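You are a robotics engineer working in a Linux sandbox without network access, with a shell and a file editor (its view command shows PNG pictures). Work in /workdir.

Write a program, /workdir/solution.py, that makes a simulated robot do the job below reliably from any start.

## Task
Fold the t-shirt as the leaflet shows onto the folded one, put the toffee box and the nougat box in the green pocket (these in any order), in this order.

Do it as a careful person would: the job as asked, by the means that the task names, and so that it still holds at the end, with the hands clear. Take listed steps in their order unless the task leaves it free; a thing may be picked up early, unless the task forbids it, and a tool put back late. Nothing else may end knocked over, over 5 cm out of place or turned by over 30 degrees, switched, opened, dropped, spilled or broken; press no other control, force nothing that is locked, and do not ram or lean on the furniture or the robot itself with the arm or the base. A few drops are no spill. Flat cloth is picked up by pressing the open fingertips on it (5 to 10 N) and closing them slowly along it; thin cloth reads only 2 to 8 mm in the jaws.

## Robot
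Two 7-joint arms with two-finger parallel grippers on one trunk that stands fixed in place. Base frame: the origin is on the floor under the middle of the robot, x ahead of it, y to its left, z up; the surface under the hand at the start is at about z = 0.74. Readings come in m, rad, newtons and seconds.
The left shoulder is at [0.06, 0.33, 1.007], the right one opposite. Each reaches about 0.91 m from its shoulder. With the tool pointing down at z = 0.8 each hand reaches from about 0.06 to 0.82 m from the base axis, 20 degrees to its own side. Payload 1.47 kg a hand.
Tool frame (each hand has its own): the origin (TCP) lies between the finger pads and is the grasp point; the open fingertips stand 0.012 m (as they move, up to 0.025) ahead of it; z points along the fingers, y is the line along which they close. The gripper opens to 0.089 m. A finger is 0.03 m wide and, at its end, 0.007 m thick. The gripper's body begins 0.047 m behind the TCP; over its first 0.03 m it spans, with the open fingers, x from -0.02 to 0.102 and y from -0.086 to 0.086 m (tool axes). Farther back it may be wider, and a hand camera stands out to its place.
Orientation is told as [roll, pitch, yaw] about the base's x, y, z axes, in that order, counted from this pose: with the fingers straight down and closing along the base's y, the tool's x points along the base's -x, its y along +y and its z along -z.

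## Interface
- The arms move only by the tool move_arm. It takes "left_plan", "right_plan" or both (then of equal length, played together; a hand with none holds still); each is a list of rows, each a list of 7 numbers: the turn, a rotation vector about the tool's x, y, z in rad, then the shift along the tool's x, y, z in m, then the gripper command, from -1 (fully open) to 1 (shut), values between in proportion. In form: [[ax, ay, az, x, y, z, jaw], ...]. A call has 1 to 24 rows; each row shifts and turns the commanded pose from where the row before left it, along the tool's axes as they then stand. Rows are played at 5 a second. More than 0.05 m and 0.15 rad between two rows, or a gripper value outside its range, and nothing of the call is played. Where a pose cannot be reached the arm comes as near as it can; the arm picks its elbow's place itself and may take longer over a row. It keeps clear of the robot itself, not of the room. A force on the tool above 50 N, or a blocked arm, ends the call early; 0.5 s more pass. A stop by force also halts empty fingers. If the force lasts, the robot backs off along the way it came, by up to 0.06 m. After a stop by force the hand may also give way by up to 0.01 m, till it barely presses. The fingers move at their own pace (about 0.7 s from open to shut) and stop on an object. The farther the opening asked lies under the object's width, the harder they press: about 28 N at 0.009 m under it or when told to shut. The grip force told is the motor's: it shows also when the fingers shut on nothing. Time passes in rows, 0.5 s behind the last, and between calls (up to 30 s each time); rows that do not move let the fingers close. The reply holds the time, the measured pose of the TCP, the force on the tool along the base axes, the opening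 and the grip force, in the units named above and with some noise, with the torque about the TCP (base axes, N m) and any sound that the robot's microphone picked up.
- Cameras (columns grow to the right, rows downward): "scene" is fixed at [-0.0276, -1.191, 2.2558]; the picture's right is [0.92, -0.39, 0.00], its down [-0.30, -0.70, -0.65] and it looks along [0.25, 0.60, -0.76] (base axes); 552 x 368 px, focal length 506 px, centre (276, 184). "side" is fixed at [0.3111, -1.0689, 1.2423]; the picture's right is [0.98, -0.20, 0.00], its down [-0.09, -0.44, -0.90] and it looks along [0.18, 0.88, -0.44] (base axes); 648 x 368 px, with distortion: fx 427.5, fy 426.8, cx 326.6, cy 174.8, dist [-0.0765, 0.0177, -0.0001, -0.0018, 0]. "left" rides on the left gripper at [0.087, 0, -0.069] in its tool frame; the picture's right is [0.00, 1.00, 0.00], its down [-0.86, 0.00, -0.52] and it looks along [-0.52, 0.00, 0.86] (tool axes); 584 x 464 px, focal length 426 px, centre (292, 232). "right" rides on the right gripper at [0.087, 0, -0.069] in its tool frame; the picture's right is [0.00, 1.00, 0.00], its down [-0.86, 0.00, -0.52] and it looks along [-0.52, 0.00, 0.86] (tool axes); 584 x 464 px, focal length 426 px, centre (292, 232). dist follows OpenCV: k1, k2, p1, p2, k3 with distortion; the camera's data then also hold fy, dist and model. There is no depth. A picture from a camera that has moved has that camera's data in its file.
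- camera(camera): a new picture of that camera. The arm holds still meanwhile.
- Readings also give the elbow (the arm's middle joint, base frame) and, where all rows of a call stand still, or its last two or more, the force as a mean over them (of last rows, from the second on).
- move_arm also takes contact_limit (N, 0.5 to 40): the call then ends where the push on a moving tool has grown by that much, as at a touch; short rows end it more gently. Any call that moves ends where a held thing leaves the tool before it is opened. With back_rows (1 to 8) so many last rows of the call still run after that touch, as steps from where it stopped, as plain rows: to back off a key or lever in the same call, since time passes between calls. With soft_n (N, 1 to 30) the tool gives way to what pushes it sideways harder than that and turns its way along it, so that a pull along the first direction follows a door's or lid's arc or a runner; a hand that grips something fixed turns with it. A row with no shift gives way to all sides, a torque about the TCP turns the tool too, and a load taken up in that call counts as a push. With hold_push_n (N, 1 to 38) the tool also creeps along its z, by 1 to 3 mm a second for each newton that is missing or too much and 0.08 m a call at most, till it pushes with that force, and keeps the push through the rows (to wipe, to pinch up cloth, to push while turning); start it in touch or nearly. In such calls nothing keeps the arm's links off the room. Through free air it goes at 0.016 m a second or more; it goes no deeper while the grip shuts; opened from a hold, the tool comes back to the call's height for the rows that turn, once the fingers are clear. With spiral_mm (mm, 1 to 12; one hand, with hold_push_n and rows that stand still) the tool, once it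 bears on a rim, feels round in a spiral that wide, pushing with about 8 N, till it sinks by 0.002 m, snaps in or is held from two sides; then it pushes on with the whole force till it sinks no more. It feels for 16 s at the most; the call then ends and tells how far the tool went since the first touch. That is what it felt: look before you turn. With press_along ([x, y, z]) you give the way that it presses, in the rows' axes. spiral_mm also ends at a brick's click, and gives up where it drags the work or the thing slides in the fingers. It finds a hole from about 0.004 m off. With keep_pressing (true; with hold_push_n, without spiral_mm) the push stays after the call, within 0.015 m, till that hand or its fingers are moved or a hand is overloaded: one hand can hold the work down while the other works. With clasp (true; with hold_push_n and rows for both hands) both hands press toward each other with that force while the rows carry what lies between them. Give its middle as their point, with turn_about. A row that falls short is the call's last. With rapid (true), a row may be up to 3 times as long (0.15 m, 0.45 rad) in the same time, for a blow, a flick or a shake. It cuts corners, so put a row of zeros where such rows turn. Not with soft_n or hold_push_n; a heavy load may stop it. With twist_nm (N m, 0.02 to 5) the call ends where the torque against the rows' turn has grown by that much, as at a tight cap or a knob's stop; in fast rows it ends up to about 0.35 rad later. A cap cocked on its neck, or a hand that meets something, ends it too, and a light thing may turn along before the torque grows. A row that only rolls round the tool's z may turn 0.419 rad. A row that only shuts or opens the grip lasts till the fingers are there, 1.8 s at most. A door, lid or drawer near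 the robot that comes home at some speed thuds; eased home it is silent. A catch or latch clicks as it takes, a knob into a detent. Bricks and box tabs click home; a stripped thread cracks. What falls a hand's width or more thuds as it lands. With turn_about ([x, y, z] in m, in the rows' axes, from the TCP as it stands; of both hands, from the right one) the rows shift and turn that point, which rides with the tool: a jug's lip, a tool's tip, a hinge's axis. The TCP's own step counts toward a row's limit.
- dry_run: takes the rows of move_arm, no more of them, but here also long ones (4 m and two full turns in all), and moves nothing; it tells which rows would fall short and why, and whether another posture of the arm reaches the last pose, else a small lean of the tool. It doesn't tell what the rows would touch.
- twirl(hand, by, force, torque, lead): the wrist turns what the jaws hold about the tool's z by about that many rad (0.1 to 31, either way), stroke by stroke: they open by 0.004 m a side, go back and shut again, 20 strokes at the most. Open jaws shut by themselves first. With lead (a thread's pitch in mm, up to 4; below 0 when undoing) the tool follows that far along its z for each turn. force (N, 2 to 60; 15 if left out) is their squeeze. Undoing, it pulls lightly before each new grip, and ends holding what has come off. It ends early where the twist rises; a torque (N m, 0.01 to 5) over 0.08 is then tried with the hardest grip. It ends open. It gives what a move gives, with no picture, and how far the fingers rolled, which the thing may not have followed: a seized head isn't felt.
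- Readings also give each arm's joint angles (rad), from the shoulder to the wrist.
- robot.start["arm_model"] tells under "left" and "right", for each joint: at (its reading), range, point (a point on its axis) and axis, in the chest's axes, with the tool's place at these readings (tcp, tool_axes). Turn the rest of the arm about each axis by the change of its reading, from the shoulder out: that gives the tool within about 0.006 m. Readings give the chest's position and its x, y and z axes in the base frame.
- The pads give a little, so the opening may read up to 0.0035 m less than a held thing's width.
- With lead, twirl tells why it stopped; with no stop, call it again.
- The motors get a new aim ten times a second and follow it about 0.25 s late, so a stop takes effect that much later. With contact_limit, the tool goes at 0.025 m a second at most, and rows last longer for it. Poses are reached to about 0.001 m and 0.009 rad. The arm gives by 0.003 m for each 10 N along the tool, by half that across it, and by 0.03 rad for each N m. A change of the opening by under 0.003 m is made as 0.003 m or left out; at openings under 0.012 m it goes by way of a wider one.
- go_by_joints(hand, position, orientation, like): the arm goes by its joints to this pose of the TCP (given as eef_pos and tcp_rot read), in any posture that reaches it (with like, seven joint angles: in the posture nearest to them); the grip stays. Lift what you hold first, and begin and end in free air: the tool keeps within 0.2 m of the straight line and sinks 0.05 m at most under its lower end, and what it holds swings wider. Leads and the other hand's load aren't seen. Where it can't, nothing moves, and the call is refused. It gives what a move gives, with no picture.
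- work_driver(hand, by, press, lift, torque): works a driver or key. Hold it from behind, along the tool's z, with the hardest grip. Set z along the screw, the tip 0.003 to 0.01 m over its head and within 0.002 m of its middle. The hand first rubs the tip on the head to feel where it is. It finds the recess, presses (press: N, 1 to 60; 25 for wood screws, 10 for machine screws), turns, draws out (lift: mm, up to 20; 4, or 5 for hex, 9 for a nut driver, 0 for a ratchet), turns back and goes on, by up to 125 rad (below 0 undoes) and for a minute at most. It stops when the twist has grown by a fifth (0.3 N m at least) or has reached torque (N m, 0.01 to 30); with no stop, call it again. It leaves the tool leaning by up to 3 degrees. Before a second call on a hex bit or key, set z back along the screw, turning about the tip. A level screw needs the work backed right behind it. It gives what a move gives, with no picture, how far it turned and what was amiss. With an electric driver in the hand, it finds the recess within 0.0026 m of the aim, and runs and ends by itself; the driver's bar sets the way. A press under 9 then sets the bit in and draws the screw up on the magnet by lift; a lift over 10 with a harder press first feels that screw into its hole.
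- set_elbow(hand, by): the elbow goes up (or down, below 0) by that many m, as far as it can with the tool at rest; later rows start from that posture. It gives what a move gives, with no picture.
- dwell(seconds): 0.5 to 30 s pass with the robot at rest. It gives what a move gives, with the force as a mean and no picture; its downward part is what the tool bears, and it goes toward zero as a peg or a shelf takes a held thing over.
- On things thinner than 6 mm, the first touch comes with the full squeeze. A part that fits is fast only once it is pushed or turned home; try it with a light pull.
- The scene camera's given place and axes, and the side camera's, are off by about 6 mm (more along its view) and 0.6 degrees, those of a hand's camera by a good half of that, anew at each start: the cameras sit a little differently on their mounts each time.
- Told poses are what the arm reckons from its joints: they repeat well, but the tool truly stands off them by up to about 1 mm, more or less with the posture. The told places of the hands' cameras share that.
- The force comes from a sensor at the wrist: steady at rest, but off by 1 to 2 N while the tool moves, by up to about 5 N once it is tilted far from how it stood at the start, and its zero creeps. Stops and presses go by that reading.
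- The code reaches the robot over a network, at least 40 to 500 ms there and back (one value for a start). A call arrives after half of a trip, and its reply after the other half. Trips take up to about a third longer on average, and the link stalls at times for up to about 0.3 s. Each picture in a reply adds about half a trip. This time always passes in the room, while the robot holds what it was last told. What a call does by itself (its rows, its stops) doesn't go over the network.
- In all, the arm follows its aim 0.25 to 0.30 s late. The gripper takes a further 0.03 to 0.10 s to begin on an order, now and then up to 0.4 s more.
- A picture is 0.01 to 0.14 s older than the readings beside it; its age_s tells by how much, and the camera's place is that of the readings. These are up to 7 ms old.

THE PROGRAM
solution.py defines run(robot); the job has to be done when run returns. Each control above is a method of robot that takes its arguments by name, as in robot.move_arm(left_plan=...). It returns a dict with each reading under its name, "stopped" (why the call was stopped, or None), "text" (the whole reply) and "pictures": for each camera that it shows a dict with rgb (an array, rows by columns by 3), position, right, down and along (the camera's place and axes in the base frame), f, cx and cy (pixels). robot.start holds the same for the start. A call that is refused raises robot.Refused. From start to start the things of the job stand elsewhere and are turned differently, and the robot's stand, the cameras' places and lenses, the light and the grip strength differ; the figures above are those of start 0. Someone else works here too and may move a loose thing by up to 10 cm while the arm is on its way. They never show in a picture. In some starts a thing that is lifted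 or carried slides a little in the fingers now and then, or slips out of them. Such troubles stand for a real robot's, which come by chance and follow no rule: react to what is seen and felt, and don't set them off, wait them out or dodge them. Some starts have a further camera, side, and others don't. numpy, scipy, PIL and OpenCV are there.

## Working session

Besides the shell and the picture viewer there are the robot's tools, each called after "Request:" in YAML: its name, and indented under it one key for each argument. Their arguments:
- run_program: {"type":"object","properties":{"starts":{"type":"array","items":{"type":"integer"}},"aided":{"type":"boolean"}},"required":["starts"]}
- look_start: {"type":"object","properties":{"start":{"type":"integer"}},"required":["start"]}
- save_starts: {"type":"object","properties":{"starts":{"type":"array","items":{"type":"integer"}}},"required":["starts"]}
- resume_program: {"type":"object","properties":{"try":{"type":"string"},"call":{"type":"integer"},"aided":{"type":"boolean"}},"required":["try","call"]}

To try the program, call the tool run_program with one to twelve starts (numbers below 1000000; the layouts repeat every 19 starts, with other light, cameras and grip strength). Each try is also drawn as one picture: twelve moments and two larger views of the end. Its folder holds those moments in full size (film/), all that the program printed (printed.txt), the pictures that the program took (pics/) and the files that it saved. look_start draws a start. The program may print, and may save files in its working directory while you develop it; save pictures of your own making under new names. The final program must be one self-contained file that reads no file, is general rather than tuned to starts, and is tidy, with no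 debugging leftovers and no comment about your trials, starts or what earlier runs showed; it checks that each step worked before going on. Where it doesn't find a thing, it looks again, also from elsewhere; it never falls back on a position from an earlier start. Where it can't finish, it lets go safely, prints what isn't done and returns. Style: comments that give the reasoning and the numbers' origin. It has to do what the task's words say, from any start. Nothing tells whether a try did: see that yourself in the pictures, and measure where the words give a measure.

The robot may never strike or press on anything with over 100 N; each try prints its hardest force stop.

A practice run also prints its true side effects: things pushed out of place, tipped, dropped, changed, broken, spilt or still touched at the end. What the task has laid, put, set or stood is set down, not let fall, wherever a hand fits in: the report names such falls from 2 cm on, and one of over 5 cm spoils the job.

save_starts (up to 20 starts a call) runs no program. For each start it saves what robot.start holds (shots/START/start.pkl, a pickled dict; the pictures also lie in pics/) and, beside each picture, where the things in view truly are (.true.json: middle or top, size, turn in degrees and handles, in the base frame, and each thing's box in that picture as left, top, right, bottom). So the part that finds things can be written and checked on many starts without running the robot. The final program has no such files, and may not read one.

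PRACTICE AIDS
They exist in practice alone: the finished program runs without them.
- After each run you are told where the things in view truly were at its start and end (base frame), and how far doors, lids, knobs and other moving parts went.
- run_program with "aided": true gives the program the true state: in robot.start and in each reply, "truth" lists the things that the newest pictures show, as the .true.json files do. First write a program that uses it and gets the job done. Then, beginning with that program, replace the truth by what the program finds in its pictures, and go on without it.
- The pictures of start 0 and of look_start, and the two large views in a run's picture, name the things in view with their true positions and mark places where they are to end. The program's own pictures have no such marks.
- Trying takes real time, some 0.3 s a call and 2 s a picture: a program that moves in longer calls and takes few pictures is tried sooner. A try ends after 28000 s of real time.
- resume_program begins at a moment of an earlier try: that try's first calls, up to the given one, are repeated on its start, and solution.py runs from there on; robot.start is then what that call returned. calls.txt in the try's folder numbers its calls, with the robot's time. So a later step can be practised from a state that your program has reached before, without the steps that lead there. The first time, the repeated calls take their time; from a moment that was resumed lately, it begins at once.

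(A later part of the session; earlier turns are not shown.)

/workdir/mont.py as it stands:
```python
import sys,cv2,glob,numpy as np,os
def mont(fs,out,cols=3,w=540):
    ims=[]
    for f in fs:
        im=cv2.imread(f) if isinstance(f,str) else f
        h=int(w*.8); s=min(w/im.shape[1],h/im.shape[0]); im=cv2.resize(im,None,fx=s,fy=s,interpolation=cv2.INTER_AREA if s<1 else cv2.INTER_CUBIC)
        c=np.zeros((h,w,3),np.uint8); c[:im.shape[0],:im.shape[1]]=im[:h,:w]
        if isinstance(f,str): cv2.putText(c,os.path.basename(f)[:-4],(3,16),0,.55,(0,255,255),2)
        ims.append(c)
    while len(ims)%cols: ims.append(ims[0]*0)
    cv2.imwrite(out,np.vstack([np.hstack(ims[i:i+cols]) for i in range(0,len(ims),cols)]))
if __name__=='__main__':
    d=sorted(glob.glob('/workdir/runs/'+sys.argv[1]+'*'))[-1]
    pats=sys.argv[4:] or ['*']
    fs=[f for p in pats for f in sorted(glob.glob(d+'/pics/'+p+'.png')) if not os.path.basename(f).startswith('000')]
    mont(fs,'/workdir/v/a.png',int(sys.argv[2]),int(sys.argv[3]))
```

```bash
cd /workdir && cat src/c_steps.py
```

```text
# --------------------------------------------------------------------------------------- the shirt

LENGTH, BODY, SLEEVE = 0.44, 0.333, 0.26    # hem to collar, width of the body, middle to sleeve tip
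WIDTH = 0.18                                # of the folded shirt, by the leaflet
YAW = {'left': 0, 'right': 180}             # the fingers close along y, the cameras stand clear of each other
CORNER = 0.066                              # from the folded shirt's middle to a grip at one of its ends
PILE = TABLE + 0.025                        # the top of the folded one, in the tray
STILL = (None, None, None)


def pinch(arms, grips, creep=None):
    """Both hands press their open fingertips on the cloth and close them slowly along it.

    With creep, each hand moves that way meanwhile, so that its leading finger stays where it is.
    """
    arms.move(*({hand: (tip + [0, 0, above], axes, gap) for hand, (tip, axes, gap) in grips.items()}
                for above in (0.035, 0.012, 0.)))
    arms.move(*[dict.fromkeys(HANDS, STILL)] * 3, hold_push_n=7)
    # 5 mm a row; the jaws take openings under 0.012 by way of a wider one, so the rest goes in one.
    gap = grips['left'][2]
    openings = [*np.linspace(gap, 0.014, int(np.ceil((gap - 0.014) / 0.005)) + 1)[1:], 0.]
    creep = creep or dict.fromkeys(HANDS, (0, 0, 0))
    arms.move(*({hand: arms.shifted(hand, np.array(creep[hand]) * (gap - max(opening, 0.011)) / 2, opening)
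                 for hand in HANDS} for opening in openings), hold_push_n=7)
    check_held(arms)


def check_held(arms):
    """Shut on nothing the jaws read 0; cloth reads 2 mm or more."""
    if min(arms.gap(hand) for hand in HANDS) < 0.001:
        raise Trouble('a hand has no hold on the cloth')


def hover_over(arms, grips, cloth, thickness):
    """Brings the hands above a far (left) and a near (right) grip; the right stays out of the left arm's way."""
    arms.move({'left': (grips['left'][0] + [0, 0, 0.08], *grips['left'][1:]),
               'right': (grips['right'][0] + [0.03, -0.07, 0.08], *grips['right'][1:])})
    check_still_there(arms, cloth, thickness)


def park_left(arms, yaw):
    arms.move({'left': pose('left', (0.42, 0.33), 0.98, yaw, gap=0.04)})


def face_down(arms, shirt):
    """Leaflet step 1, and the first side of step 2. Returns where the shirt then lies.

    Both hands pinch up a ridge along the left fold line and lift the shirt by it. Laid down toward
    the right, it comes to lie face down, with the side beyond the ridge folded in on top.
    """
    shirt.align((shirt.long_angle + 45) % 90 - 45, HANDS, 0.03, 0.22)
    gap = 0.052
    line = shirt.middle + WIDTH / 2 + 0.007         # the bend of the fold takes up 7 mm
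    hem, top = (shirt.edge(side, line - 0.015, line + 0.015) for side in ('near', 'far'))
    log('shirt', shirt.angle, shirt.world(hem, shirt.middle), 'width', shirt.left - shirt.right, 'top', top - hem)  #DBG
    spot = {'left': top - 0.021, 'right': hem + 0.017}
    grips = {hand: pose(hand, shirt.world(spot[hand], line), TABLE + 0.004, YAW[hand] + shirt.angle,
                        gap=gap, toward=shirt.u) for hand in HANDS}
    hover_over(arms, grips, shirt, 0.004)
    pinch(arms, grips)

    def ridge(y, height, lean=0, lag=0, twist=0, opening=0.):
        """Up high, the right hand leans aside and lags, so that the left forearm can pass it."""
        z = TABLE + 0.004 + height
        return {'left': pose('left', (x + spot['left'] - hem, y), z, twist, gap=opening),
                'right': pose('right', (x + spot['right'] - hem, y - lag), z, 180, (0, lean), opening)}

    # It is laid a little to the right of where it lay: the boxes are on the left, the tray on the right.
    x, y = shirt.world(hem, shirt.middle)
    goal = float(np.clip(-0.03 + 0.7 * max(x - 0.25, 0), y - 0.065, y - 0.04))
    hang = line - shirt.b.min() - gap / 2
    start, end = y + WIDTH / 2, goal - WIDTH / 2 + gap / 2
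    touch = end + hang + 0.04                       # 0.04 to spare: the last of the way pulls it smooth
    arms.move(ridge(start, 0.03), ridge(start - 0.02, 0.08, 10), ridge(start - 0.04, 0.2, 30),
              ridge(start - 0.02, hang + 0.03, 45, 0.03, 10), ridge(touch + 0.02, hang + 0.03, 55, 0.07, 20), step=0.04)
    arms.move(ridge(touch, hang, 55, 0.06, 18), ridge(touch - 0.10, hang - 0.09, 48, 0.03, 8),
              ridge(touch - 0.20, hang - 0.18, 38), ridge(end + 0.06, 0.04, 10), ridge(end + 0.03, 0.015, 5),
              ridge(end, 0.01), step=0.03)
    arms.move(*(ridge(end - on, height, opening=0.03) for on, height in ((0, 0.01), (0.025, 0.015), (0.035, 0.08))))
    park_left(arms, 10)
    return np.array([x + LENGTH / 2, goal + 0.06])


def second_side(arms, shirt):
    """The rest of leaflet step 2: sleeve tip and hem corner swing over the second fold line."""
    shirt.align(0., ('right',), 0.05, 0.38)
    side = shirt.edge('left', shirt.near + 0.015, shirt.near + 0.05)
    hem = shirt.edge('near', side - 0.04, side - 0.01)
    cuff = shirt.b.max()
    cuff_along = float(np.median(shirt.a[shirt.b > cuff - 0.004]))
    log('half', shirt.angle, shirt.world(hem, shirt.right), 'side', side - shirt.right, 'cuff', cuff - shirt.right, cuff_along - hem)  #DBG
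    sgap, sbite, down, yaw0, yaw1, short, low, sweep = (.038,.03,.015,25,-25,.0,.01,.05)
    gap = {'left': sgap, 'right': 0.038}
    spot = {'left': (cuff_along - 0.005 - down * 0.866, cuff - sbite + sgap / 2 - down * 0.5), 'right': (hem + 0.014, side - 0.030 + 0.019)}
    line = shirt.right + 0.019 + WIDTH

    def hands(angle, further=0., lift=0., opening=None, **options):
        share = angle / 180
        key = {}
        for hand, (a, b) in spot.items():
            radius = b - line
            across = line + radius * unit(angle)[0] + (short if hand == 'left' else -0.014) * share - further * (sweep if hand == 'left' else 0.035)
            height = 0.8 * radius * unit(angle)[1] + (low if hand == 'left' else 0.014) * share + lift
            yaw = YAW[hand] + shirt.angle + (yaw0 + (yaw1 - yaw0) * share if hand == 'left' else 0)
            key[hand] = pose(hand, shirt.world(a, across), TABLE + 0.004 + height, yaw, 15 * share * (hand == 'right') * shirt.v, opening[hand] if opening else 0., **options)
        return key

    grips = hands(0, opening=gap, toward=shirt.u)
    hover_over(arms, grips, shirt, 0.008)
    pinch(arms, grips)
    arms.move(*(hands(angle) for angle in (25, 50, 70, 90, 110, 130, 150, 165, 180)), step=0.03)
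    wide = {'left': 0.035, 'right': 0.03}
    arms.move(hands(180, 0, 0, wide), hands(180, 1, 0, wide), step=0.02)
    arms.move(hands(180, 1, 0.08, wide))
    park_left(arms, 10)
    return shirt.world(hem + LENGTH / 2, line - WIDTH / 2)


def at_an_end(cloth, along, height, lean, gap=0.):
    """Both hands near the corners of an end of the strip or packet, their fingers closing along it.

    The cameras point outward, and the hands lean 4 degrees apart so that the wrists clear each other.
    """
    return {hand: pose(hand, cloth.world(a, cloth.middle + SIDE[hand] * CORNER), TABLE + 0.004 + height,
                       SIDE[hand] * 270 + cloth.angle, lean * cloth.u - SIDE[hand] * 4 * cloth.v, gap)
            for hand, a in zip(HANDS, np.broadcast_to(along, 2))}


def leave_an_end(arms, cloth):
    arms.move({'left': pose('left', (0.42, 0.35), HIGH, 180, gap=0.04),
               'right': pose('right', (0.45, cloth.centre[1] - 0.1), 0.95, 135, gap=0.04)})


def hem_to_collar(arms, strip):
    """Leaflet step 3: both hands take the hem near its corners and lay it on the collar."""
    strip.align(0., HANDS, 0.05, 0.38)
    gap, bite = 0.032, 0.024
    hem = np.array([strip.edge('near', b - 0.015, b + 0.015) for b in (strip.middle + CORNER, strip.middle - CORNER)])
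    log('strip', strip.angle, strip.world(strip.near, strip.middle), 'widths', [round(strip.edge('left', strip.near + t, strip.near + t + .04) - strip.edge('right', strip.near + t, strip.near + t + .04), 3) for t in (.02, .12, .22, .3, .37)], 'max %.3f len %.3f' % (np.ptp(strip.b), strip.far - strip.near))  #DBG

    def hands(a, height, lean=0, opening=0.):
        return at_an_end(strip, hem + a, height, lean, opening)

    arms.get_ready(270, 90)
    arms.move(hands(0.14, 0.19, 0, gap), hands(bite - gap / 2, 0.08, 8, gap))
    check_still_there(arms, strip, 0.012)
    pinch(arms, hands(bite - gap / 2, 0.002, 8, gap))
    # Rising as far as they advance, and sinking likewise, the hands neither drag the rest nor leave slack.
    end = strip.far - hem.mean() - bite - 0.015
    arms.move(hands(0.025, 0.035), hands(0.09, 0.12), hands(0.18, 0.195), step=0.035)
    arms.move(hands(end - 0.14, 0.17), hands(end - 0.07, 0.11, 5), hands(end - 0.025, 0.06, 12), hands(end, 0.02, 20), step=0.025)
    # The pinch leaves the hem curled back; the rear fingers brush it flat as they go on. Leaning back
    # keeps the grippers off the leaflet, which stands right behind the collar.
    arms.move(hands(end, 0.018, 20, 0.04), hands(end + 0.06, 0.018, 20, 0.04), step=0.015)
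    arms.move(hands(end + 0.02, 0.10, 10, 0.04))
    leave_an_end(arms, strip)
    return strip.world(strip.far - LENGTH / 4, strip.middle)


def slide(arms, start, goal, yaw, turn=0., floor=TABLE):
    """Open fingertips, pressed on with 4 N, take all layers of the packet along over what it lies on."""
    def at(share, height=0.):
        return pose('right', start + share * (goal - start), floor + 0.008 + height, yaw + share * turn, gap=0.07)

    tip, axes, gap = at(0, 0.12)
    arms.move({'right': (tip, attitude((yaw + 180) / 2), gap)}, *({'right': at(0, height)} for height in (0.05, 0.02, 0)))
    arms.press('right', 4, STILL, STILL, STILL, STILL)
    height = arms.aim['right'][0][2] - at(0)[0][2]
    arms.press('right', 4, at(0.5, height), at(1, height))
    arms.move({'right': arms.shifted('right', [0, 0, 0.06])}, may_stop=True)    # leaving the cloth may count as a loss
    arms.move({'right': pose('right', goal, 0.9, (yaw + turn + 180) / 2, gap=0.07)})


def turn_round(arms, packet, by):
    """Turns the packet on the table. Rolled over toward the robot, it must start with its collar that way."""
    start = packet.world((packet.near + packet.far) / 2, packet.middle)
    goal = np.array([min(start[0], 0.48), start[1]])
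    if beyond_reach('right', np.array([*start, TABLE]), DOWN):
        # Too far for an upright hand: a slanted one first draws it near, fingers side by side.
        outward = away('right', start)
        halfway = start - 0.15 * outward
        slide(arms, start, halfway, 180 + np.degrees(np.arctan2(outward[1], outward[0])))
        return halfway, 0
    turn = by * 1.05                                # the cloth twists, and lags the fingers by a twentieth
    slide(arms, start, goal, 180 - turn / 2, turn)
    return goal, by


def front_up(arms, packet, table_edge):
    """Leaflet step 4: taken by its fold, the packet is rolled over toward the robot.

    Hanging free, the hem's flaps would spring open. So the hands stay low, and the bend that runs
    through the packet keeps them shut.
    """
    gap, bite, high = V['flip']
    grip = packet.edge('far', packet.middle - 0.07, packet.middle + 0.07) - bite + gap / 2
    arms.get_ready(270, 90)
    arms.move(at_an_end(packet, grip - 0.08, 0.19, 0, gap), at_an_end(packet, grip, 0.08, -10, gap))
    check_still_there(arms, packet, 0.03)
    pinch(arms, at_an_end(packet, grip, 0.002, -10, gap))
    # The fold travels twice the packet's length, so first the packet is drawn away to make room.
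    start = max(grip + 0.01, (table_edge + LENGTH - packet.middle * packet.v[0]) / packet.u[0])

    def hands(way, height, lean, opening=0.):
        return at_an_end(packet, start - way, height, lean, opening)

    arms.move(at_an_end(packet, grip + 0.005, 0.01, 0), hands(0, 0.01, 10), step=0.03)
    arms.move(hands(0.02, 0.04, 10), hands(0.08, 0.75 * high, 5), hands(0.18, high, 5), hands(0.26, high, 5),
              hands(0.33, 0.7 * high, 5), hands(0.39, 0.04, 5), hands(0.43, 0.012, 5), step=0.03)
    arms.move(hands(0.43, 0.012, 5, 0.04), hands(0.45, 0.025, 0, 0.04), step=0.015)
    arms.move(hands(0.43, 0.11, -5, 0.04))
    leave_an_end(arms, packet)
    return packet.world(start - 0.35, packet.middle)


def onto_pile(arms, packet, pile):
    """Carries the packet by its sides, near the shoulders, and lays it on the pile with its fold first."""
    gap, bite, shoulder_in, scoop, sink = V['fin']; right_lean = 45
    length = packet.far - packet.near
    grip = packet.far - shoulder_in
    edges = {hand: packet.edge(hand, grip - 0.015, grip + 0.015) - packet.middle for hand in HANDS}

    def hands(frame, a, z, lean, inset, opening=0., shift=0., which=HANDS):
        return {hand: (np.array([*(frame.world(a, frame.middle + edges[hand] - SIDE[hand] * inset) + shift), z]),
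                       attitude(180 + frame.angle, -SIDE[hand] * lean[hand] * frame.v), opening) for hand in which}

    # Slanted inward, the outer fingers stay on the table and scoop up the lower half too.
    scooping = dict.fromkeys(HANDS, scoop)
    low = TABLE + 0.004 + gap / 2 * np.sin(np.radians(scoop))
    arms.get_ready(180, 180)
    arms.move(hands(packet, grip, 0.95, scooping, -0.06, gap), hands(packet, grip, low + 0.08, scooping, bite - gap / 2, gap))
    check_still_there(arms, packet, 0.03)
    pinch(arms, hands(packet, grip, low, scooping, bite - gap / 2, gap), {hand: [*(-SIDE[hand] * np.cos(np.radians(scoop)) * packet.v), -sink * np.sin(np.radians(scoop))] for hand in HANDS})
    inset = np.mean([SIDE[hand] * (packet.middle + edges[hand] - arms.measured(hand)[0][:2] @ packet.v) for hand in HANDS]) - 0.002

    # The left arm reaches over the tray only with a flat hand. If 50 degrees won't do, the packet is laid
    # short, and the right hand draws it the rest of the way, along the line through its middle.
    top = PILE
    end = (pile.near + pile.far) / 2 + length / 2 - shoulder_in + 0.001
    draw = (length / 2 - shoulder_in) * pile.u + (edges['right'] + inset) * pile.v
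    draw /= np.linalg.norm(draw)
    choices = [({'left': slant, 'right': right_lean}, -short * draw) for short in np.arange(0, 0.1, 0.005) for slant in (35, 40, 45, 50)]
    lean, shift = min(choices, key=lambda choice: max(
        stretch('left', *hands(pile, end, top + 0.025, choice[0], inset, 0., choice[1])['left'][:2]), FARTHEST - 0.01))
    log('lay', round(inset, 3), lean, shift)  #DBG

    hang = length - shoulder_in
    arms.move(hands(packet, grip - 0.005, TABLE + 0.04, dict.fromkeys(HANDS, 30), inset),
              hands(packet, grip - 0.01, TABLE + hang + 0.05, lean, inset), step=0.03)
    snap(arms, 'lifted', arms.picture('right')); tr(arms, 'lifted')  #DBG
    check_held(arms)

    def over(back, height):
        return hands(pile, end - back, top + height, lean, inset, 0., shift)

    arms.move(over(hang - 0.04, hang + 0.025), step=0.03)
    check_held(arms)
    arms.move(over(hang - 0.045, hang - 0.015), over(0.04, 0.07), over(0.012, 0.04), over(0, 0.024), step=0.02)
    for hand, place in (('left', shift), ('right', -0.25 * shift)):
        # The lower finger slips out from under the edge, and stays above the tray's rim.
        arms.move(*(hands(pile, end, top + height, lean, reach, opening, place, [hand]) for height, reach, opening in (
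            (0.024, inset, 0.), (0.024, inset, 0.026), (0.024, inset, 0.026), (0.032, -0.02, 0.026))), step=0.012)
        arms.move(hands(pile, end, top + 0.1, lean, -0.04, 0.026, place, [hand]))
    arms.move({'left': arms.shifted('left', [-0.03, 0.3, 0.1])})
    arms.move({'left': pose('left', (0.42, 0.4), HIGH, 180, gap=OPEN)}, may_stop=True)


def square_up(arms, pile):
    """Checks the shirt on the pile, and slides it over if it is off. Tells whether it then lies as it should."""
    for attempt in range(3):
        both = find_cloth(arms, pile.centre, 0.48, 0.033)
        both.turn_to(pile.angle)
        tr(arms, 'final'); snap(arms, 'final', both.picture)  #DBG
        # Shirt and pile have one outline: what it has gained on a side is the shirt's overhang there.
        left, right = (SIDE[side] * (both.edge(side, pile.near + 0.03, pile.far - 0.04) - getattr(pile, side)) for side in HANDS)
        far, near = both.a.max() - pile.far, pile.near - both.a.min()
        off = pile.world(far - near, left - right)
        log('overhang', np.array([left, right, far, near]), off, 'w %.3f l %.3f' % (np.ptp(both.b), np.ptp(both.a)))  #DBG
        if np.linalg.norm(off) < 0.012 or attempt == 2:
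            return shows_front(both) and max(left, right, far, near) < 0.025
        middle = cells(both.logo).mean(0) if shows_front(both) else both.centre
        slide(arms, middle, middle - off, 180 + pile.angle, floor=PILE)


def shows_front(packet):
    """The white print on the chest is 0.11 across."""
    return packet.logo.sum() * CELL ** 2 > 0.004


def align_packet(packet, expected=0.):
    packet.align(nearest_angle(packet.long_angle, expected), HANDS, 0.03, 0.17)
    log('packet', round(packet.angle, 1), packet.world((packet.near + packet.far) / 2, packet.middle), 'w %.3f maxw %.3f maxl %.3f' % (packet.left - packet.right, np.ptp(packet.b), np.ptp(packet.a)), 'logo', cells(packet.logo).mean(0) if packet.logo.sum() > 2000 else None)  #DBG
    return packet


def fold_shirt(arms):
    """Looks at the shirt and does the step that its outline calls for, till it lies on the pile."""
    steps = ((2 * SLEEVE, face_down), (SLEEVE + WIDTH / 2, second_side), (WIDTH, hem_to_collar))
    where, height, thickness = np.array([0.48, 0.]), 0.6, 0.003
    collar = 0.                                     # where the collar points
    table_edge = None
    mishaps = 0
    for _ in range(14):
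        cloth = find_cloth(arms, where, height, thickness)
        where = cloth.centre
        table_edge = table_edge or cloth.points[:, 0].min()        # the table reaches at least to the hem
        try:
            if cloth.long < 0.3 and shows_front(cloth):
                tr(arms, 'flipped'); snap(arms, 'flipped', cloth.picture)  #DBG
                pile = align_packet(find_cloth(arms, (0.42, -0.45), 0.5, 0.02))
                onto_pile(arms, align_packet(cloth), pile)
                return pile
            if cloth.long < 0.3:
                packet = align_packet(cloth, collar)
                by = (180 - packet.angle + 90) % 360 - 90
                tr(arms, 'packet'); snap(arms, 'packet' if abs(by) > 15 else 'turned', cloth.picture)  #DBG
                if abs(by) > 15:
                    where, turned = turn_round(arms, packet, by)
                    collar = packet.angle + turned
                else:
                    where = front_up(arms, align_packet(packet), table_edge)
                continue
            cloth.turn_to((cloth.long_angle + 45) % 90 - 45)
            span, step = min(steps, key=lambda entry: abs(entry[0] - np.ptp(cloth.b)))
            tr(arms, step.__name__); snap(arms, step.__name__, cloth.picture)  #DBG
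            if abs(span - np.ptp(cloth.b)) > 0.06 or abs(LENGTH - np.ptp(cloth.a)) > 0.05:
                break
            where = step(arms, cloth)
            height, thickness = (0.46, 0.013) if step is hem_to_collar else (0.55, 0.005)
        except Trouble as trouble:
            log('MISHAP', trouble)  #DBG
            mishaps += 1
            if mishaps > 3:
                raise
            arms.let_go()
            arms.get_ready(10, 180)
    raise Trouble('the shirt lies in a shape that no step of the leaflet starts from')
```

```bash
cd /workdir && cat src/d_boxes.py
```

```text
# --------------------------------------------------------------------------------------- the boxes

POCKET = np.array([0.24, 0.068])            # inner length and width
FLOOR, RIM = TABLE + 0.004, TABLE + 0.028   # of the tray
GRIP = TABLE + 0.007                        # fingertips on a box: both boxes are about 0.02 high
LIFT = 0.046                                # a carried box clears the rim by 0.018, and has not far to fall
RELAY = (0.48, 0.02)                        # the shirt has left the table free here, and both arms reach it


def pocket_in(picture):
    """The pocket's floor, if it is in full view. Its greenness is 0.10 to 0.13, the table's 0.03 to 0.045."""
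    rgb, seen = from_above(picture, FLOOR)
    for patch in patches(greenness(rgb) > 0.075, seen, 0.008):
        if not len(patch.cut) and abs(patch.long - POCKET[0]) < 0.04 and abs(patch.short - POCKET[1]) < 0.02:
            patch.turn_to(nearest_angle(patch.long_angle, 90))
            return patch
    return None


def find_pocket(arms, pile):
    """The pocket lies beyond the pile. The mean of two views from opposite sides is free of the camera's offset."""
    where = pile.centre + 0.18 * pile.u
    views = []
    for yaw in (90, 270):
        arms.move({'right': pose('right', where - 0.05 * pile.u, HIGH, 180, gap=OPEN)}, may_stop=True)
        for height in (0.33, 0.5):
            view = pocket_in(look_down(arms, 'right', where, height, yaw))
            log('pocket', view and (view.centre, view.long, view.short, view.angle)); tr(arms, 'pocket', 'green pocket')  #DBG
            if view:
                views.append(view)
                where = view.centre
                break
    if not views:
        raise Trouble('the green pocket is not in view')
    arms.move({'right': pose('right', where - 0.1 * pile.u, HIGH, 180, gap=OPEN)}, may_stop=True)
    pocket = views[0]
    pocket.centre = np.mean([view.centre for view in views], 0)
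    pocket.turn_to(np.mean([view.angle for view in views]))
    return pocket


def boxes_in(picture, pocket, longest=0.11):
    """Box-sized things in the picture. White is less green than the table by 0.05, yellow is yellower by 0.2."""
    rgb, seen = from_above(picture, TABLE + 0.015)
    green, yellow = greenness(rgb), yellowness(rgb)
    along, across = (np.add.outer((GRID_X - pocket.centre[0]) * axis[0], (GRID_Y - pocket.centre[1]) * axis[1])
                     for axis in (pocket.u, pocket.v))
    in_tray = (np.abs(along) < POCKET[0] / 2 + 0.015) & (across > -POCKET[1] / 2) & (across < 0.32)
    table = seen & ~in_tray
    table &= np.abs(green - np.percentile(green[table], 80)) < 0.025
    other = (green < np.median(green[table]) - 0.028) | (yellow > np.median(yellow[table]) + 0.08)
    other |= rgb.min(-1) > (np.median(rgb[table][:, 1]) + 255) / 2              # glare on a glossy top
    other &= ~(in_tray & (across > POCKET[1] / 2 - 0.006))                      # the part with the shirts
    other = cv2.morphologyEx(other.astype(np.uint8), cv2.MORPH_CLOSE, np.ones((3, 3), np.uint8))
    other = cv2.morphologyEx(other, cv2.MORPH_OPEN, cv2.getStructuringElement(cv2.MORPH_ELLIPSE, (15, 15)))  # rims go
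    # The boxes measure 0.07 x 0.036 and 0.08 x 0.032. A slanted view adds their sides, a tilt shortens them.
    return [box for box in patches(other > 0, seen, 0.001) if not len(box.cut)
            and 0.052 < box.long < longest and 0.017 < box.short < 0.06 and box.area > 0.7 * box.long * box.short]


def inside(points, pocket, allowance=0.012):
    """The allowance is for the camera's offset, and for the rim, which joins a box that touches it."""
    offsets = (points - pocket.centre) @ np.array([pocket.u, pocket.v]).T
    return bool(np.all(np.abs(offsets) < POCKET / 2 + allowance))


def loose_boxes(picture, pocket):
    return [box for box in boxes_in(picture, pocket) if not inside(box.points, pocket)]


def make_room(arms, hand):
    """Takes the other hand out of this one's way."""
    other = 'right' if hand == 'left' else 'left'
    place = (0.42, 0.5 * SIDE[other])
    if np.linalg.norm(arms.aim[other][0] - [*place, HIGH]) > 0.02:
        arms.move({other: (np.array([*place, HIGH]), None, OPEN)}, may_stop=True)
        arms.unwind(other, place, 180)


def find_box(arms, pocket, last_seen):
    """A box outside the pocket, searched for from one place after another; of two, the one on the right."""
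    views = [(0.48, 0.3), (0.64, 0.3), (0.33, 0.3), (0.48, 0.55), (0.48, 0.), (0.64, 0.), (0.33, 0.), (0.55, -0.25)]
    for xy in views if last_seen is None else [np.clip(last_seen, (0.33, -0.6), (0.7, 0.6)), *views]:
        hand = 'left' if xy[1] > 0.1 else 'right'
        make_room(arms, hand)
        found = loose_boxes(look_down(arms, hand, xy, 0.5), pocket)
        log('survey', xy, [(b.centre, round(b.long, 3), round(b.short, 3)) for b in found])  #DBG
        if found:
            return min(found, key=lambda box: box.centre[1])
    raise Trouble('a box is not in view')


def box_slant(hand, box):
    """The least slant (along the box, across it) with which the hand reaches it; across would tip it."""
    slants = sorted(((along, across) for along in range(-40, 41, 5) for across in range(-20, 21, 5)),
                    key=lambda slant: abs(slant[0]) + 3 * abs(slant[1]))
    return min(slants, key=lambda slant: max(
        beyond_reach(hand, np.array([*box.centre, z]), attitude(box.angle, slant[0] * box.u + slant[1] * box.v))
        for z in (GRIP, GRIP + 0.12)))


def hover_over_box(arms, hand, box, pocket):
    """Follows the box till it is seen right under the hand: someone may move it while the arm is on its way."""
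    box.turn_to(nearest_angle(box.long_angle, 180))
    above = 0.07
    for _ in range(5):
        along, across = box_slant(hand, box)
        axes = attitude(box.angle, along * box.u + across * box.v)
        arms.move(*({hand: (np.array([*box.centre, GRIP + z]), axes, OPEN)} for z in (0.12, above)), may_stop=True)
        found = loose_boxes(arms.picture(hand), pocket)
        log('hover', hand, box.centre, round(box.angle), along, across, [(b.centre, round(b.long, 3), round(b.short, 3), round(b.angle)) for b in found]); trb(arms)  #DBG
        if found:
            before, box = box, min(found, key=lambda other: np.linalg.norm(other.centre - box.centre))
            box.turn_to(nearest_angle(box.long_angle, before.angle))
            if np.linalg.norm(box.centre - before.centre) < 0.012 and abs(box.angle - before.angle) < 6:
                return box
        elif above < 0.2:
            above = 0.2                             # a wider view, with the lamp's glare elsewhere
        else:
            break
    raise Trouble('the box is no longer there')


def check_box_held(arms, hand):
    if not 0.015 < arms.gap(hand) < 0.045:
        raise Trouble('the box is not in the fingers')


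class Hold:
    """How a hand has gripped a box: its yaw, its slant along the box, and the fingertips' height."""

    def __init__(self, hand, yaw, slant, z):
        self.hand, self.yaw, self.slant, self.z = hand, yaw, slant, z

    def at(self, xy, lift, yaw):
        """The key pose that has the box level, and this much above the table."""
        return {self.hand: (np.array([*xy, self.z + lift]), attitude(yaw, self.slant * unit(yaw)), 0.)}


def take_box(arms, hand, box, pocket):
    """Grips the box across its width and lifts it."""
    make_room(arms, hand)
    box = hover_over_box(arms, hand, box, pocket)
    along, across = box_slant(hand, box)
    axes = attitude(box.angle, along * box.u + across * box.v)
    by_tray = inside(box.centre, pocket, 0.05)
    gap = 0.05 if by_tray else 0.066                # with the fingers' own 0.014, 0.05 still fits the pocket
    low = GRIP + 0.015 * abs(axes[2, 0]) + gap / 2 * abs(axes[2, 1])
    arms.move({hand: (np.array([*box.centre, low + 0.045]), axes, gap)})
    arms.move({hand: (np.array([*box.centre, low]), axes, gap)}, step=0.01, contact_limit=5, may_stop=True)
    if arms.aim[hand][0][2] > low + 0.005:
        if not by_tray:
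            raise Trouble('a finger came down on the box')
        arms.move({hand: arms.shifted(hand, [0, 0, 0.003])})       # off the rim, against which the box leans
    arms.move({hand: (None, None, 0.04)}, {hand: (None, None, 0.)})
    check_box_held(arms, hand)
    hold = Hold(hand, box.angle, along, arms.aim[hand][0][2])
    arms.move({hand: arms.shifted(hand, [0, 0, LIFT])}, step=0.025)
    return hold


def set_down(arms, hold, places, yaw, floor):
    """Lowers the box till it touches, opens just enough to free it, and rises.

    A touch 0.02 too soon is the rim or the other box: it has slid in the fingers, so the next place is tried.
    """
    hand = hold.hand
    for place in places:
        arms.move(hold.at(arms.aim[hand][0][:2], LIFT, yaw), hold.at(place, LIFT, yaw), step=0.03)
        check_box_held(arms, hand)
        arms.move(hold.at(place, floor - TABLE - 0.003, yaw), step=0.008, contact_limit=3, may_stop=True)
        log('set down', hand, 'short by %.4f' % (arms.aim[hand][0][2] - hold.z - floor + TABLE), (arms.reading['stopped'] or '')[:70])  #DBG
        if arms.aim[hand][0][2] - hold.z < floor - TABLE + 0.013:
            break
    arms.move({hand: (None, None, max(arms.gap(hand) + 0.009, 0.03))})     # the pads read up to 0.0035 too little
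    arms.move({hand: arms.shifted(hand, [0, 0, 0.04])}, step=0.02, may_stop=True)
    arms.move({hand: arms.shifted(hand, [0, 0, 0.08])}, may_stop=True)


def look_into(arms, pocket):
    """The boxes whose middles are in the pocket, from right to left, each with its ends along the pocket."""
    make_room(arms, 'right')
    picture = look_down(arms, 'right', pocket.centre, 0.4)
    floor = pocket_in(picture)
    if floor and np.linalg.norm(floor.centre - pocket.centre) > 0.015:         # the tray has been moved
        pocket.centre = floor.centre
        pocket.turn_to(floor.angle)
    found = [box for box in boxes_in(picture, pocket, 0.18) if inside(box.centre, pocket, -0.004)]
    for box in found:
        along = (box.points - pocket.centre) @ pocket.u
        box.ends = along.min(), along.max()
    snap(arms, 'stowed', picture); log('stowed', [(np.array(b.ends), round((b.centre - pocket.centre) @ pocket.v, 3), round(b.short, 3)) for b in found]); trb(arms)  #DBG
    return sorted(found, key=lambda box: box.ends)


def widest_space(box):
    """The longer stretch of the pocket that this box leaves free."""
    return max((-POCKET[0] / 2, box.ends[0]), (box.ends[1], POCKET[0] / 2), key=lambda ends: ends[1] - ends[0])


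def nudge(arms, pocket, start, end, z):
    """Shut fingertips push to the right along the pocket, their leading side from start to end."""
    def at(along, above=0.):
        return {'right': pose('right', pocket.centre + (along + 0.015) * pocket.u, z + above, pocket.angle)}

    arms.move(at(start, 0.16), at(start, 0.04))
    arms.move(at(start), at(end), step=0.01, contact_limit=4, may_stop=True)
    arms.move({'right': arms.shifted('right', [0, 0, 0.12])}, may_stop=True)


def stowed_boxes(arms, pocket):
    """The boxes in the pocket. One that has slipped there is first pushed off the rim, or out of the next one's way."""
    found = look_into(arms, pocket)
    if found and found[-1].ends[1] > POCKET[0] / 2 - 0.002:
        nudge(arms, pocket, found[-1].ends[1] + 0.015, POCKET[0] / 2 - 0.012, RIM + 0.003)
        found = look_into(arms, pocket)
    if len(found) == 1 and found[0].long < 0.11 and np.ptp(widest_space(found[0])) < 0.105:
        nudge(arms, pocket, found[0].ends[1] + 0.012, -0.015, FLOOR + 0.006)
        found = look_into(arms, pocket)
    return [box for box in found if inside(box.points, pocket)]


def into_pocket(arms, hold, pocket, stowed):
    """The box comes in over the pocket's left end, and goes to the right half or to the space that is left."""
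    along = np.mean(widest_space(stowed[0])) if stowed else -0.058
    entry = pocket.centre + 0.2 * pocket.u
    here = arms.aim['right'][0][:2]
    way = [((here + entry) / 2, (hold.yaw + pocket.angle) / 2), (entry, pocket.angle)] if (here - entry) @ pocket.u > 0 else []
    places = [pocket.centre + (along + aside) * pocket.u for aside in (0, 0.02, -0.02, 0)]
    arms.move(*(hold.at(xy, LIFT, yaw) for xy, yaw in [*way, (places[0], pocket.angle)]), step=0.035)
    set_down(arms, hold, places, pocket.angle, FLOOR)


def stow_boxes(arms, pile):
    """One box after the other. What the right arm can't reach, the left one first sets down nearer."""
    pocket = find_pocket(arms, pile)
    stowed, last_seen = [], None
    for _ in range(20):
        box = find_box(arms, pocket, last_seen)
        reached = stretch('right', np.array([*box.centre, GRIP]), DOWN) < FARTHEST - 0.04
        hand = 'right' if reached or box.centre[1] < RELAY[1] else 'left'
        try:
            hold = take_box(arms, hand, box, pocket)
            if hand == 'right':
                into_pocket(arms, hold, pocket, stowed)
            else:
                set_down(arms, hold, [RELAY], hold.yaw, TABLE)
            last_seen = arms.aim[hand][0][:2]
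        except Trouble as trouble:
            log('MISHAP', trouble)  #DBG
            last_seen = arms.aim[hand][0][:2]
            arms.let_go()
        if inside(last_seen, pocket, 0.1):
            before, stowed = len(stowed), stowed_boxes(arms, pocket)
            if sum(1 if box.long < 0.11 else 2 for box in stowed) >= 2:        # end to end, two look like one
                return
            if len(stowed) > before:
                last_seen = None
    raise Trouble('a box would not go into the pocket')


def run(robot):
    global V  #DBG
    V = VARIANTS[layout(robot)]; log('variant', V)  #DBG
    arms = Arms(robot)
    undone = ['the t-shirt does not lie neatly folded on the other', 'the boxes are not both in the green pocket']
    try:
        arms.get_ready(10, 180)
        pile = fold_shirt(arms)
        if square_up(arms, pile):
            del undone[0]
        stow_boxes(arms, pile)
        del undone[-1]
    except (Trouble, robot.Refused) as trouble:
        log('TROUBLE', trouble)  #DBG
        print('Stopped:', trouble)
        arms.let_go()
    for item in undone:
        print('Not done:', item)
```

```bash
cd /workdir && for d in runs/029_start* runs/021_start*; do echo -n "$d: "; grep -E "^pinch:[0-9]+<second_side" $d/log.txt | tail -2 | awk '{for(i=1;i<=NF;i++) if($i=="gap") printf "%s %s  ", $2, $(i+1)}'; grep -E "^second_side" $d/log.txt | grep " l t" | awk '{for(i=1;i<=NF;i++) if($i=="gap") printf "%s ", $(i+1)}'; grep "^half" $d/log.txt | cut -c1-150; done; cat snaps.py
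```

```text
runs/029_start10: l 0.0022  r 0.0033  0.0022 0.0344 0.0344 half 1.0230301886678457 [ 0.269 -0.161] side 0.25615559069301985 cuff 0.34562347003802024 0.3362588915673651
runs/029_start11: l 0.0048  r 0.0056  0.0024 0.0344 0.0344 half 0.6820603931726523 [ 0.275 -0.145] side 0.24728009698580908 cuff 0.3346548580639316 0.3314824638095284
runs/029_start13: l 0.0035  r 0.0045  0.0024 0.0352 0.0352 half 0.341042278858863 [ 0.322 -0.159] side 0.24880511616155854 cuff 0.3359285727466478 0.33672022538898005
runs/029_start14: l 0.0024  r 0.0024  0.0024 0.0345 0.0345 half -0.6820603931726475 [ 0.223 -0.111] side 0.2559223417463972 cuff 0.34365422037661003 0.3347322335335512
runs/029_start15: l 0.0024  r 0.0038  0.0021 0.0353 0.0353 half 1.7047283190072604 [ 0.224 -0.214] side 0.2523108989462605 cuff 0.3454006323608665 0.32456164531723497
runs/029_start16: l 0.0024  r 0.0068  0.0024 0.0352 0.0352 half -0.341042278858863 [ 0.225 -0.132] side 0.2385076795357332 cuff 0.33426193560489575 0.325318641656744
runs/029_start17: l 0.004  r 0.0024  0.0016 0.0348 0.0348 half 1.3639275316029105 [ 0.223 -0.148] side 0.26525815743344433 cuff 0.3566846275251403 0.33974895101635566
runs/029_start18: l 0.0068  r 0.0061  0.0061 0.0347 0.0347 half -0.3410422788588489 [ 0.384 -0.039] side 0.2442694822257903 cuff 0.32517281090684075 0.336395826373889
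runs/029_start2: l 0.0016  r 0.0024  0.0016 0.0348 0.0348 half -0.6820603931726477 [ 0.189 -0.049] side 0.24373272930171094 cuff 0.3402616036317513 0.3276315462061533
runs/029_start4: l 0.0036  r 0.0044  0.0032 0.0352 0.0352 half 9.465936551974755e-15 [ 0.219 -0.116] side 0.2510000000000002 cuff 0.3440000000000003 0.33050000000000024
runs/029_start5: l 0.004  r 0.0044  0.0024 0.0344 0.0344 half 0.3410422788588629 [ 0.22  -0.216] side 0.24363854102212712 cuff 0.33383932404395145 0.3306905703011413
runs/029_start6: l 0.0056  r 0.0059  0.0025 0.0344 0.0344 half -0.6820603931726384 [ 0.269 -0.102] side 0.2379712327946522 cuff 0.3374165671334308 0.320078509979441
runs/021_start0: l 0.0019  r 0.0024  0.0019 0.0348 0.0348 half 0.682060393172662 [ 0.222 -0.152] side 0.2443755408954737 cuff 0.3427852343331901 0.3234532708466954
runs/021_start1: l 0.0054  r 0.0051  0.0031 0.0354 0.0354 half 0.6820603931726622 [ 0.375 -0.04 ] side 0.24755388710907847 cuff 0.3359285773330541 0.3323812096489559
runs/021_start12: l 0.0024  r 0.0031  0.0024 0.0343 0.0343 half -0.34104227885885363 [ 0.275 -0.192] side 0.25738829744158165 cuff 0.3442022357003456 0.3333631420034509
runs/021_start13: l 0.0045  r 0.0048  0.0024 0.0344 0.0344 half 0.682060393172662 [ 0.318 -0.163] side 0.25361298157621254 cuff 0.34407085752071564 0.3373570475414158
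runs/021_start14: l 0.0024  r 0.0051  0.0024 0.0345 0.0345 half -1.363927531602925 [ 0.223 -0.11 ] side 0.25707000181992096 cuff 0.34547351911243834 0.336154731546466
runs/021_start15: l 0.0021  r 0.0056  0.0021 0.0353 0.0353 half 1.7532718686748774 [ 0.227 -0.211] side 0.25512515770694816 cuff 0.34714396139234566 0.3338382336305039
runs/021_start18: l 0.0048  r 0.0054  0.0044 0.0343 0.0343 half -0.6820603931726481 [ 0.381 -0.037] side 0.2436851136280989 cuff 0.3275125070221232 0.3346310502271256
runs/021_start2: l 0.0019  r 0.0043  0.0016 0.0348 0.0348 half 1.3639275316029151 [ 0.196 -0.061] side 0.25297592401315927 cuff 0.34373591632235934 0.33158459818077857
runs/021_start3: l 0.0044  r 0.004  0.0024 0.0352 0.0352 half -0.34104227885885835 [ 0.275 -0.076] side 0.2698404578006721 cuff 0.34561292499532864 0.3264793353804642
runs/021_start7: l 0.0024  r 0.0051  0.0024 0.0343 0.0343 half -1.694582623802747 [ 0.288 -0.115] side 0.25182496086554107 cuff 0.3457775943118775 0.3312338919878565
runs/021_start8: l 0.0023  r 0.004  0.0023 0.0344 0.0344 half 0.3471322835682014 [ 0.274 -0.215] side 0.24957067508739306 cuff 0.3336788246686698 0.329708872352947
runs/021_start9: l 0.0048  r 0.0056  0.0024 0.0344 0.0344 half -0.3410422788588441 [ 0.212 -0.093] side 0.25165030385354953 cuff 0.34345820126206333 0.33233042220311515
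import sys, vis, mont, cv2, numpy as np, os, re
# usage: snaps.py RUN tag z half px starts
run, tag, z, half, px = sys.argv[1], sys.argv[2], float(sys.argv[3]), float(sys.argv[4]), int(sys.argv[5])
import glob
ds = sorted(glob.glob('runs/%s_start*' % run), key=lambda d: int(d.split('start')[1]))
if len(sys.argv) > 6: ds = ['runs/%s_start%s' % (run, s) for s in sys.argv[6].split(',')]
ims = []
for d in ds:
    for t in tag.split(','):
        f = '%s/snap_%s.png' % (d, t)
        if not os.path.exists(f): continue
        p = vis.loadpic(f)
        pos, al = np.array(p['position']), np.array(p['along'])
        c = pos + al * (z - pos[2]) / al[2]
        n = px
        xs = c[0] + half - (np.arange(n) + .5) * 2 * half / n; ys = c[1] + half - (np.arange(n) + .5) * 2 * half / n
        off = np.stack([xs[:, None] + 0 * ys[None, :] - pos[0], ys[None, :] + 0 * xs[:, None] - pos[1], np.full((n, n), z - pos[2])], -1)
        dp = off @ al; col = p['cx'] + p['f'] * (off @ np.array(p['right'])) / dp - .5; row = p['cy'] + p['f'] * (off @ np.array(p['down'])) / dp - .5
        im = cv2.remap(np.ascontiguousarray(p['rgb']), col.astype(np.float32), row.astype(np.float32), cv2.INTER_CUBIC)
        im = np.ascontiguousarray(im[..., ::-1]); cv2.putText(im, d.split('start')[1] + ' ' + t, (4, 16), 0, .5, (0, 255, 255), 1)
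        ims.append(im)
cols = max(1, 1500 // px)
while len(ims) % cols and len(ims) > cols: ims.append(np.zeros_like(ims[0]))
cv2.imwrite('v/a.png', np.vstack([np.hstack(ims[i:i + cols]) for i in range(0, len(ims), cols)]))
```

```bash
cd /workdir && grep -nE "second_side|^half|TRUTH" runs/029_start2/log.txt | cut -c1-260; ls runs/029_start2 runs/029_start2/pics | head -50; cat src/x2.py; cat rr.py
```

```text
8:TRUTH face_down top 0.748 mid [0.425, 0.097, 0.742] [ 0.195  0.266  0.742  0.192 -0.067  0.742  0.537 -0.156  0.743  0.542  0.348  0.743] [0.628, 0.095, 0.742]
27:TRUTH second_side top 0.764 mid [0.425, 0.067, 0.744] [0.197 0.018 0.748 0.193 0.191 0.742 0.533 0.282 0.743 0.541 0.101 0.747] [0.625, 0.037, 0.742]
28:half -0.6820603931726477 [ 0.189 -0.049] side 0.24373272930171094 cuff 0.3402616036317513 0.3276315462061533
29:hover_over:460<second_side:533 l t 50.1 [0.503 0.269 0.824] err [ 0.  0. -0.] F [0.0, -0.1, 0.0] gap 0.0367 0.0 clear 0.097 (3,4) ez 1.29 q [ 0.5  0.1 -0.4  2.3  0.1  0.8 -2.6] 
30:hover_over:460<second_side:533 r t 50.1 [0.236 0.113 0.824] err [-0. -1.  0.] F [-0.1, 0.1, 0.1] gap 0.0375 0.0 clear 0.097 (3,4) ez 1.27 q [-0.9 -0.4  2.   2.2  0.5  0.9  0.8] 
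32:pinch:440<second_side:534 l t 51.6 [0.502 0.269 0.743] err [-1. -0. -1.] F [0.0, 0.2, 0.1] gap 0.0367 0.0 clear 0.076 (3,4) ez 1.27 q [ 0.5  0.3 -0.3  2.3  0.2  0.5 -2.7] 
33:pinch:440<second_side:534 r t 51.6 [0.206 0.183 0.744] err [-0. -0. -0.] F [0.0, 0.0, 0.3] gap 0.0375 0.0 clear 0.076 (3,4) ez 1.2 q [-1.1 -0.7  2.3  1.9  0.8  0.8  0.8] 
34:pinch:442<second_side:534 l t 52.9 [0.503 0.267 0.741] err [ 0. -1. -3.] F [-1.0, -1.0, 6.8] gap 0.0373 0.8 clear 0.076 (3,4) ez 1.27 q [ 0.5  0.3 -0.3  2.3  0.2  0.5 -2.7] 
35:pinch:442<second_side:534 r t 52.9 [0.206 0.184 0.742] err [-0.  1. -2.] F [-0.8, -1.9, 7.7] gap 0.0383 1.8 clear 0.076 (3,4) ez 1.2 q [-1.1 -0.7  2.3  1.9  0.8  0.8  0.8] 
36:pinch:447<second_side:534 l t 56.1 [0.504 0.267 0.742] err [ 1. -1.  2.] F [0.2, -1.6, 6.4] gap 0.0016 26.2 clear 0.075 (3,4) ez 1.27 q [ 0.5  0.3 -0.3  2.3  0.2  0.5 -2.7] 
37:pinch:447<second_side:534 r t 56.1 [0.207 0.184 0.742] err [1. 1. 3.] F [-0.3, -1.1, 7.1] gap 0.0024 26.3 clear 0.075 (3,4) ez 1.2 q [-1.1 -0.7  2.3  1.9  0.8  0.8  0.8] 
38:second_side:535<fold_shirt:752 l t 60.1 [0.5   0.023 0.752] err [ 0. -0. -2.] F [-0.1, 0.0, 0.6] gap 0.0016 26.5 clear 0.081 (6,6) ez 1.24 q [ 0.7  0.5 -0.1  2.   0.   0.7 -3. ] 
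39:second_side:535<fold_shirt:752 r t 60.1 [0.205 0.101 0.756] err [-0. -1. -2.] F [0.0, 0.2, -0.1] gap 0.0024 27.0 clear 0.081 (6,6) ez 1.27 q [-0.9 -0.4  2.2  2.4  1.   0.4  0.4] 
40:second_side:537<fold_shirt:752 l t 61.7 [ 0.499 -0.027  0.754] err [-0.  0.  0.] F [-0.2, 0.4, 0.3] gap 0.0348 0.1 clear 0.082 (3,4) ez 1.23 q [ 0.7  0.6 -0.   1.8  0.   0.7 -2.9] 
41:second_side:537<fold_shirt:752 r t 61.7 [0.205 0.066 0.761] err [ 0. -1. -1.] F [0.1, 0.3, -0.1] gap 0.0305 0.0 clear 0.082 (3,4) ez 1.29 q [-0.8 -0.2  2.2  2.6  0.9  0.3  0.5] 
42:second_side:538<fold_shirt:752 l t 63.8 [ 0.5   -0.027  0.833] err [ 0.  0. -1.] F [-0.1, -0.1, 0.0] gap 0.0348 0.0 clear 0.070 (3,4) ez 1.25 q [ 0.7  0.4 -0.1  1.8  0.   0.9 -2.9] 
43:second_side:538<fold_shirt:752 r t 63.8 [0.206 0.066 0.84 ] err [ 1. -1. -2.] F [0.1, 0.3, 0.0] gap 0.0305 0.0 clear 0.070 (3,4) ez 1.29 q [ 0.1 -0.3  1.2  2.6  0.7  0.6  0.6] 
44:park_left:466<second_side:539 l t 67.1 [0.419 0.329 0.979] err [-1. -1. -1.] F [-0.4, -0.3, 0.2] gap 0.0397 0.1 clear 0.196 (0,6) ez 1.29 q [ 0.4 -0.4 -0.4  2.3 -0.2  1.2 -2.8] 
46:TRUTH second_side top 0.777 mid [0.416, 0.055, 0.747] [0.194 0.033 0.75  0.191 0.073 0.753 0.474 0.221 0.751 0.534 0.099 0.747] [0.617, 0.042, 0.742]
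runs/029_start2:
calls.txt
film
film.png
log.txt
pics
printed.txt
snap_face_down.json
snap_face_down.png
snap_second_side.json
snap_second_side.png
solution.py

runs/029_start2/pics:
000_left.json
000_left.png
000_right.json
000_right.png
000_scene.json
000_scene.png
000_side.json
000_side.png
006_right.json
006_right.png
009_right.json
009_right.png
011_right.json
011_right.png
025_right.json
025_right.png
028_right.json
028_right.png
040_right.json
040_right.png
def next_variant():
    import fcntl
    with open('/workdir/queue.txt', 'r+') as f:
        fcntl.flock(f, fcntl.LOCK_EX); L = f.read().strip().split('\n'); f.seek(0); f.truncate(); f.write('\n'.join(L[1:]) + '\n')
    return eval(L[0])
def run(robot):
    global V
    V = next_variant(); log('variant', V)
    arms = Arms(robot)
    try:
        packet = align_packet(find_cloth(arms, (0.32, -0.05), 0.46, 0.013))
        pile = align_packet(find_cloth(arms, (0.42, -0.45), 0.5, 0.02))
        import copy
        fake = copy.copy(pile); fake.middle += V['off'][1]; fake.near += V['off'][0]; fake.far += V['off'][0]
        onto_pile(arms, packet, fake)
        log(square_up(arms, pile)); tr(arms, 'pile', 'folded red t-shirt')
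    except (Trouble, robot.Refused) as trouble:
        print(str(trouble)[:80]); log('TROUBLE', trouble)
import sys,glob,re,vis,cv2,numpy as np
from mont import mont
ims=[]
for r in sys.argv[2:]:
    d=glob.glob(f'runs/{r}_start*')[0]; L=open(d+'/log.txt').read()
    print(d[5:],re.search(r'variant (.*)',L)[1]); 
    for l in L.split('\n'):
        if re.match('TRUTH (lifted|final)|TROUBLE|MISHAP',l): print('   ',re.sub(' +',' ',l)[:120])
    print('   ',[re.search(r'(0\.7\d*) *\] err.* gap ([\d.]+)',l).groups() for l in L.split('\n') if re.match(r'pinch:\d+<onto',l)][-4:],[l for l in L.split('\n') if l.startswith('packet')][-1][:60])
    for tag in sys.argv[1].split(','):
        try: p=vis.loadpic(f'{d}/snap_{tag}.png')
        except Exception: continue
        im=p['rgb'][...,::-1].copy()
        if tag in('final','flipped'): c=p['position']; im=vis.top(p,.78,c[0]-.17,c[0]+.17,c[1]-.17,c[1]+.17,.0008,False)
        cv2.putText(im,r+' '+tag,(3,16),0,.55,(0,255,255),2); ims.append(im)
mont(ims,'v/a.png',min(len(ims),3 if len(ims) in(3,5,6) else 4),400)
```

```bash
cd /workdir && ls runs/029_start2/film && cat runs/029_start2/calls.txt | cut -c1-150 | sed -n 20,45p
```

```text
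00_0s.png
01_8s.png
02_13s.png
03_27s.png
04_32s.png
05_38s.png
06_44s.png
07_50s.png
08_56s.png
09_67s.png
10_72s.png
11_72s.png
20 50.1 s camera
21 51.6 s move_arm
22 52.9 s move_arm
23 56.1 s move_arm
24 60.1 s move_arm
25 61.7 s move_arm
26 63.8 s move_arm
27 67.1 s move_arm
28 70.1 s move_arm
29 70.2 s camera
30 72.1 s move_arm
```

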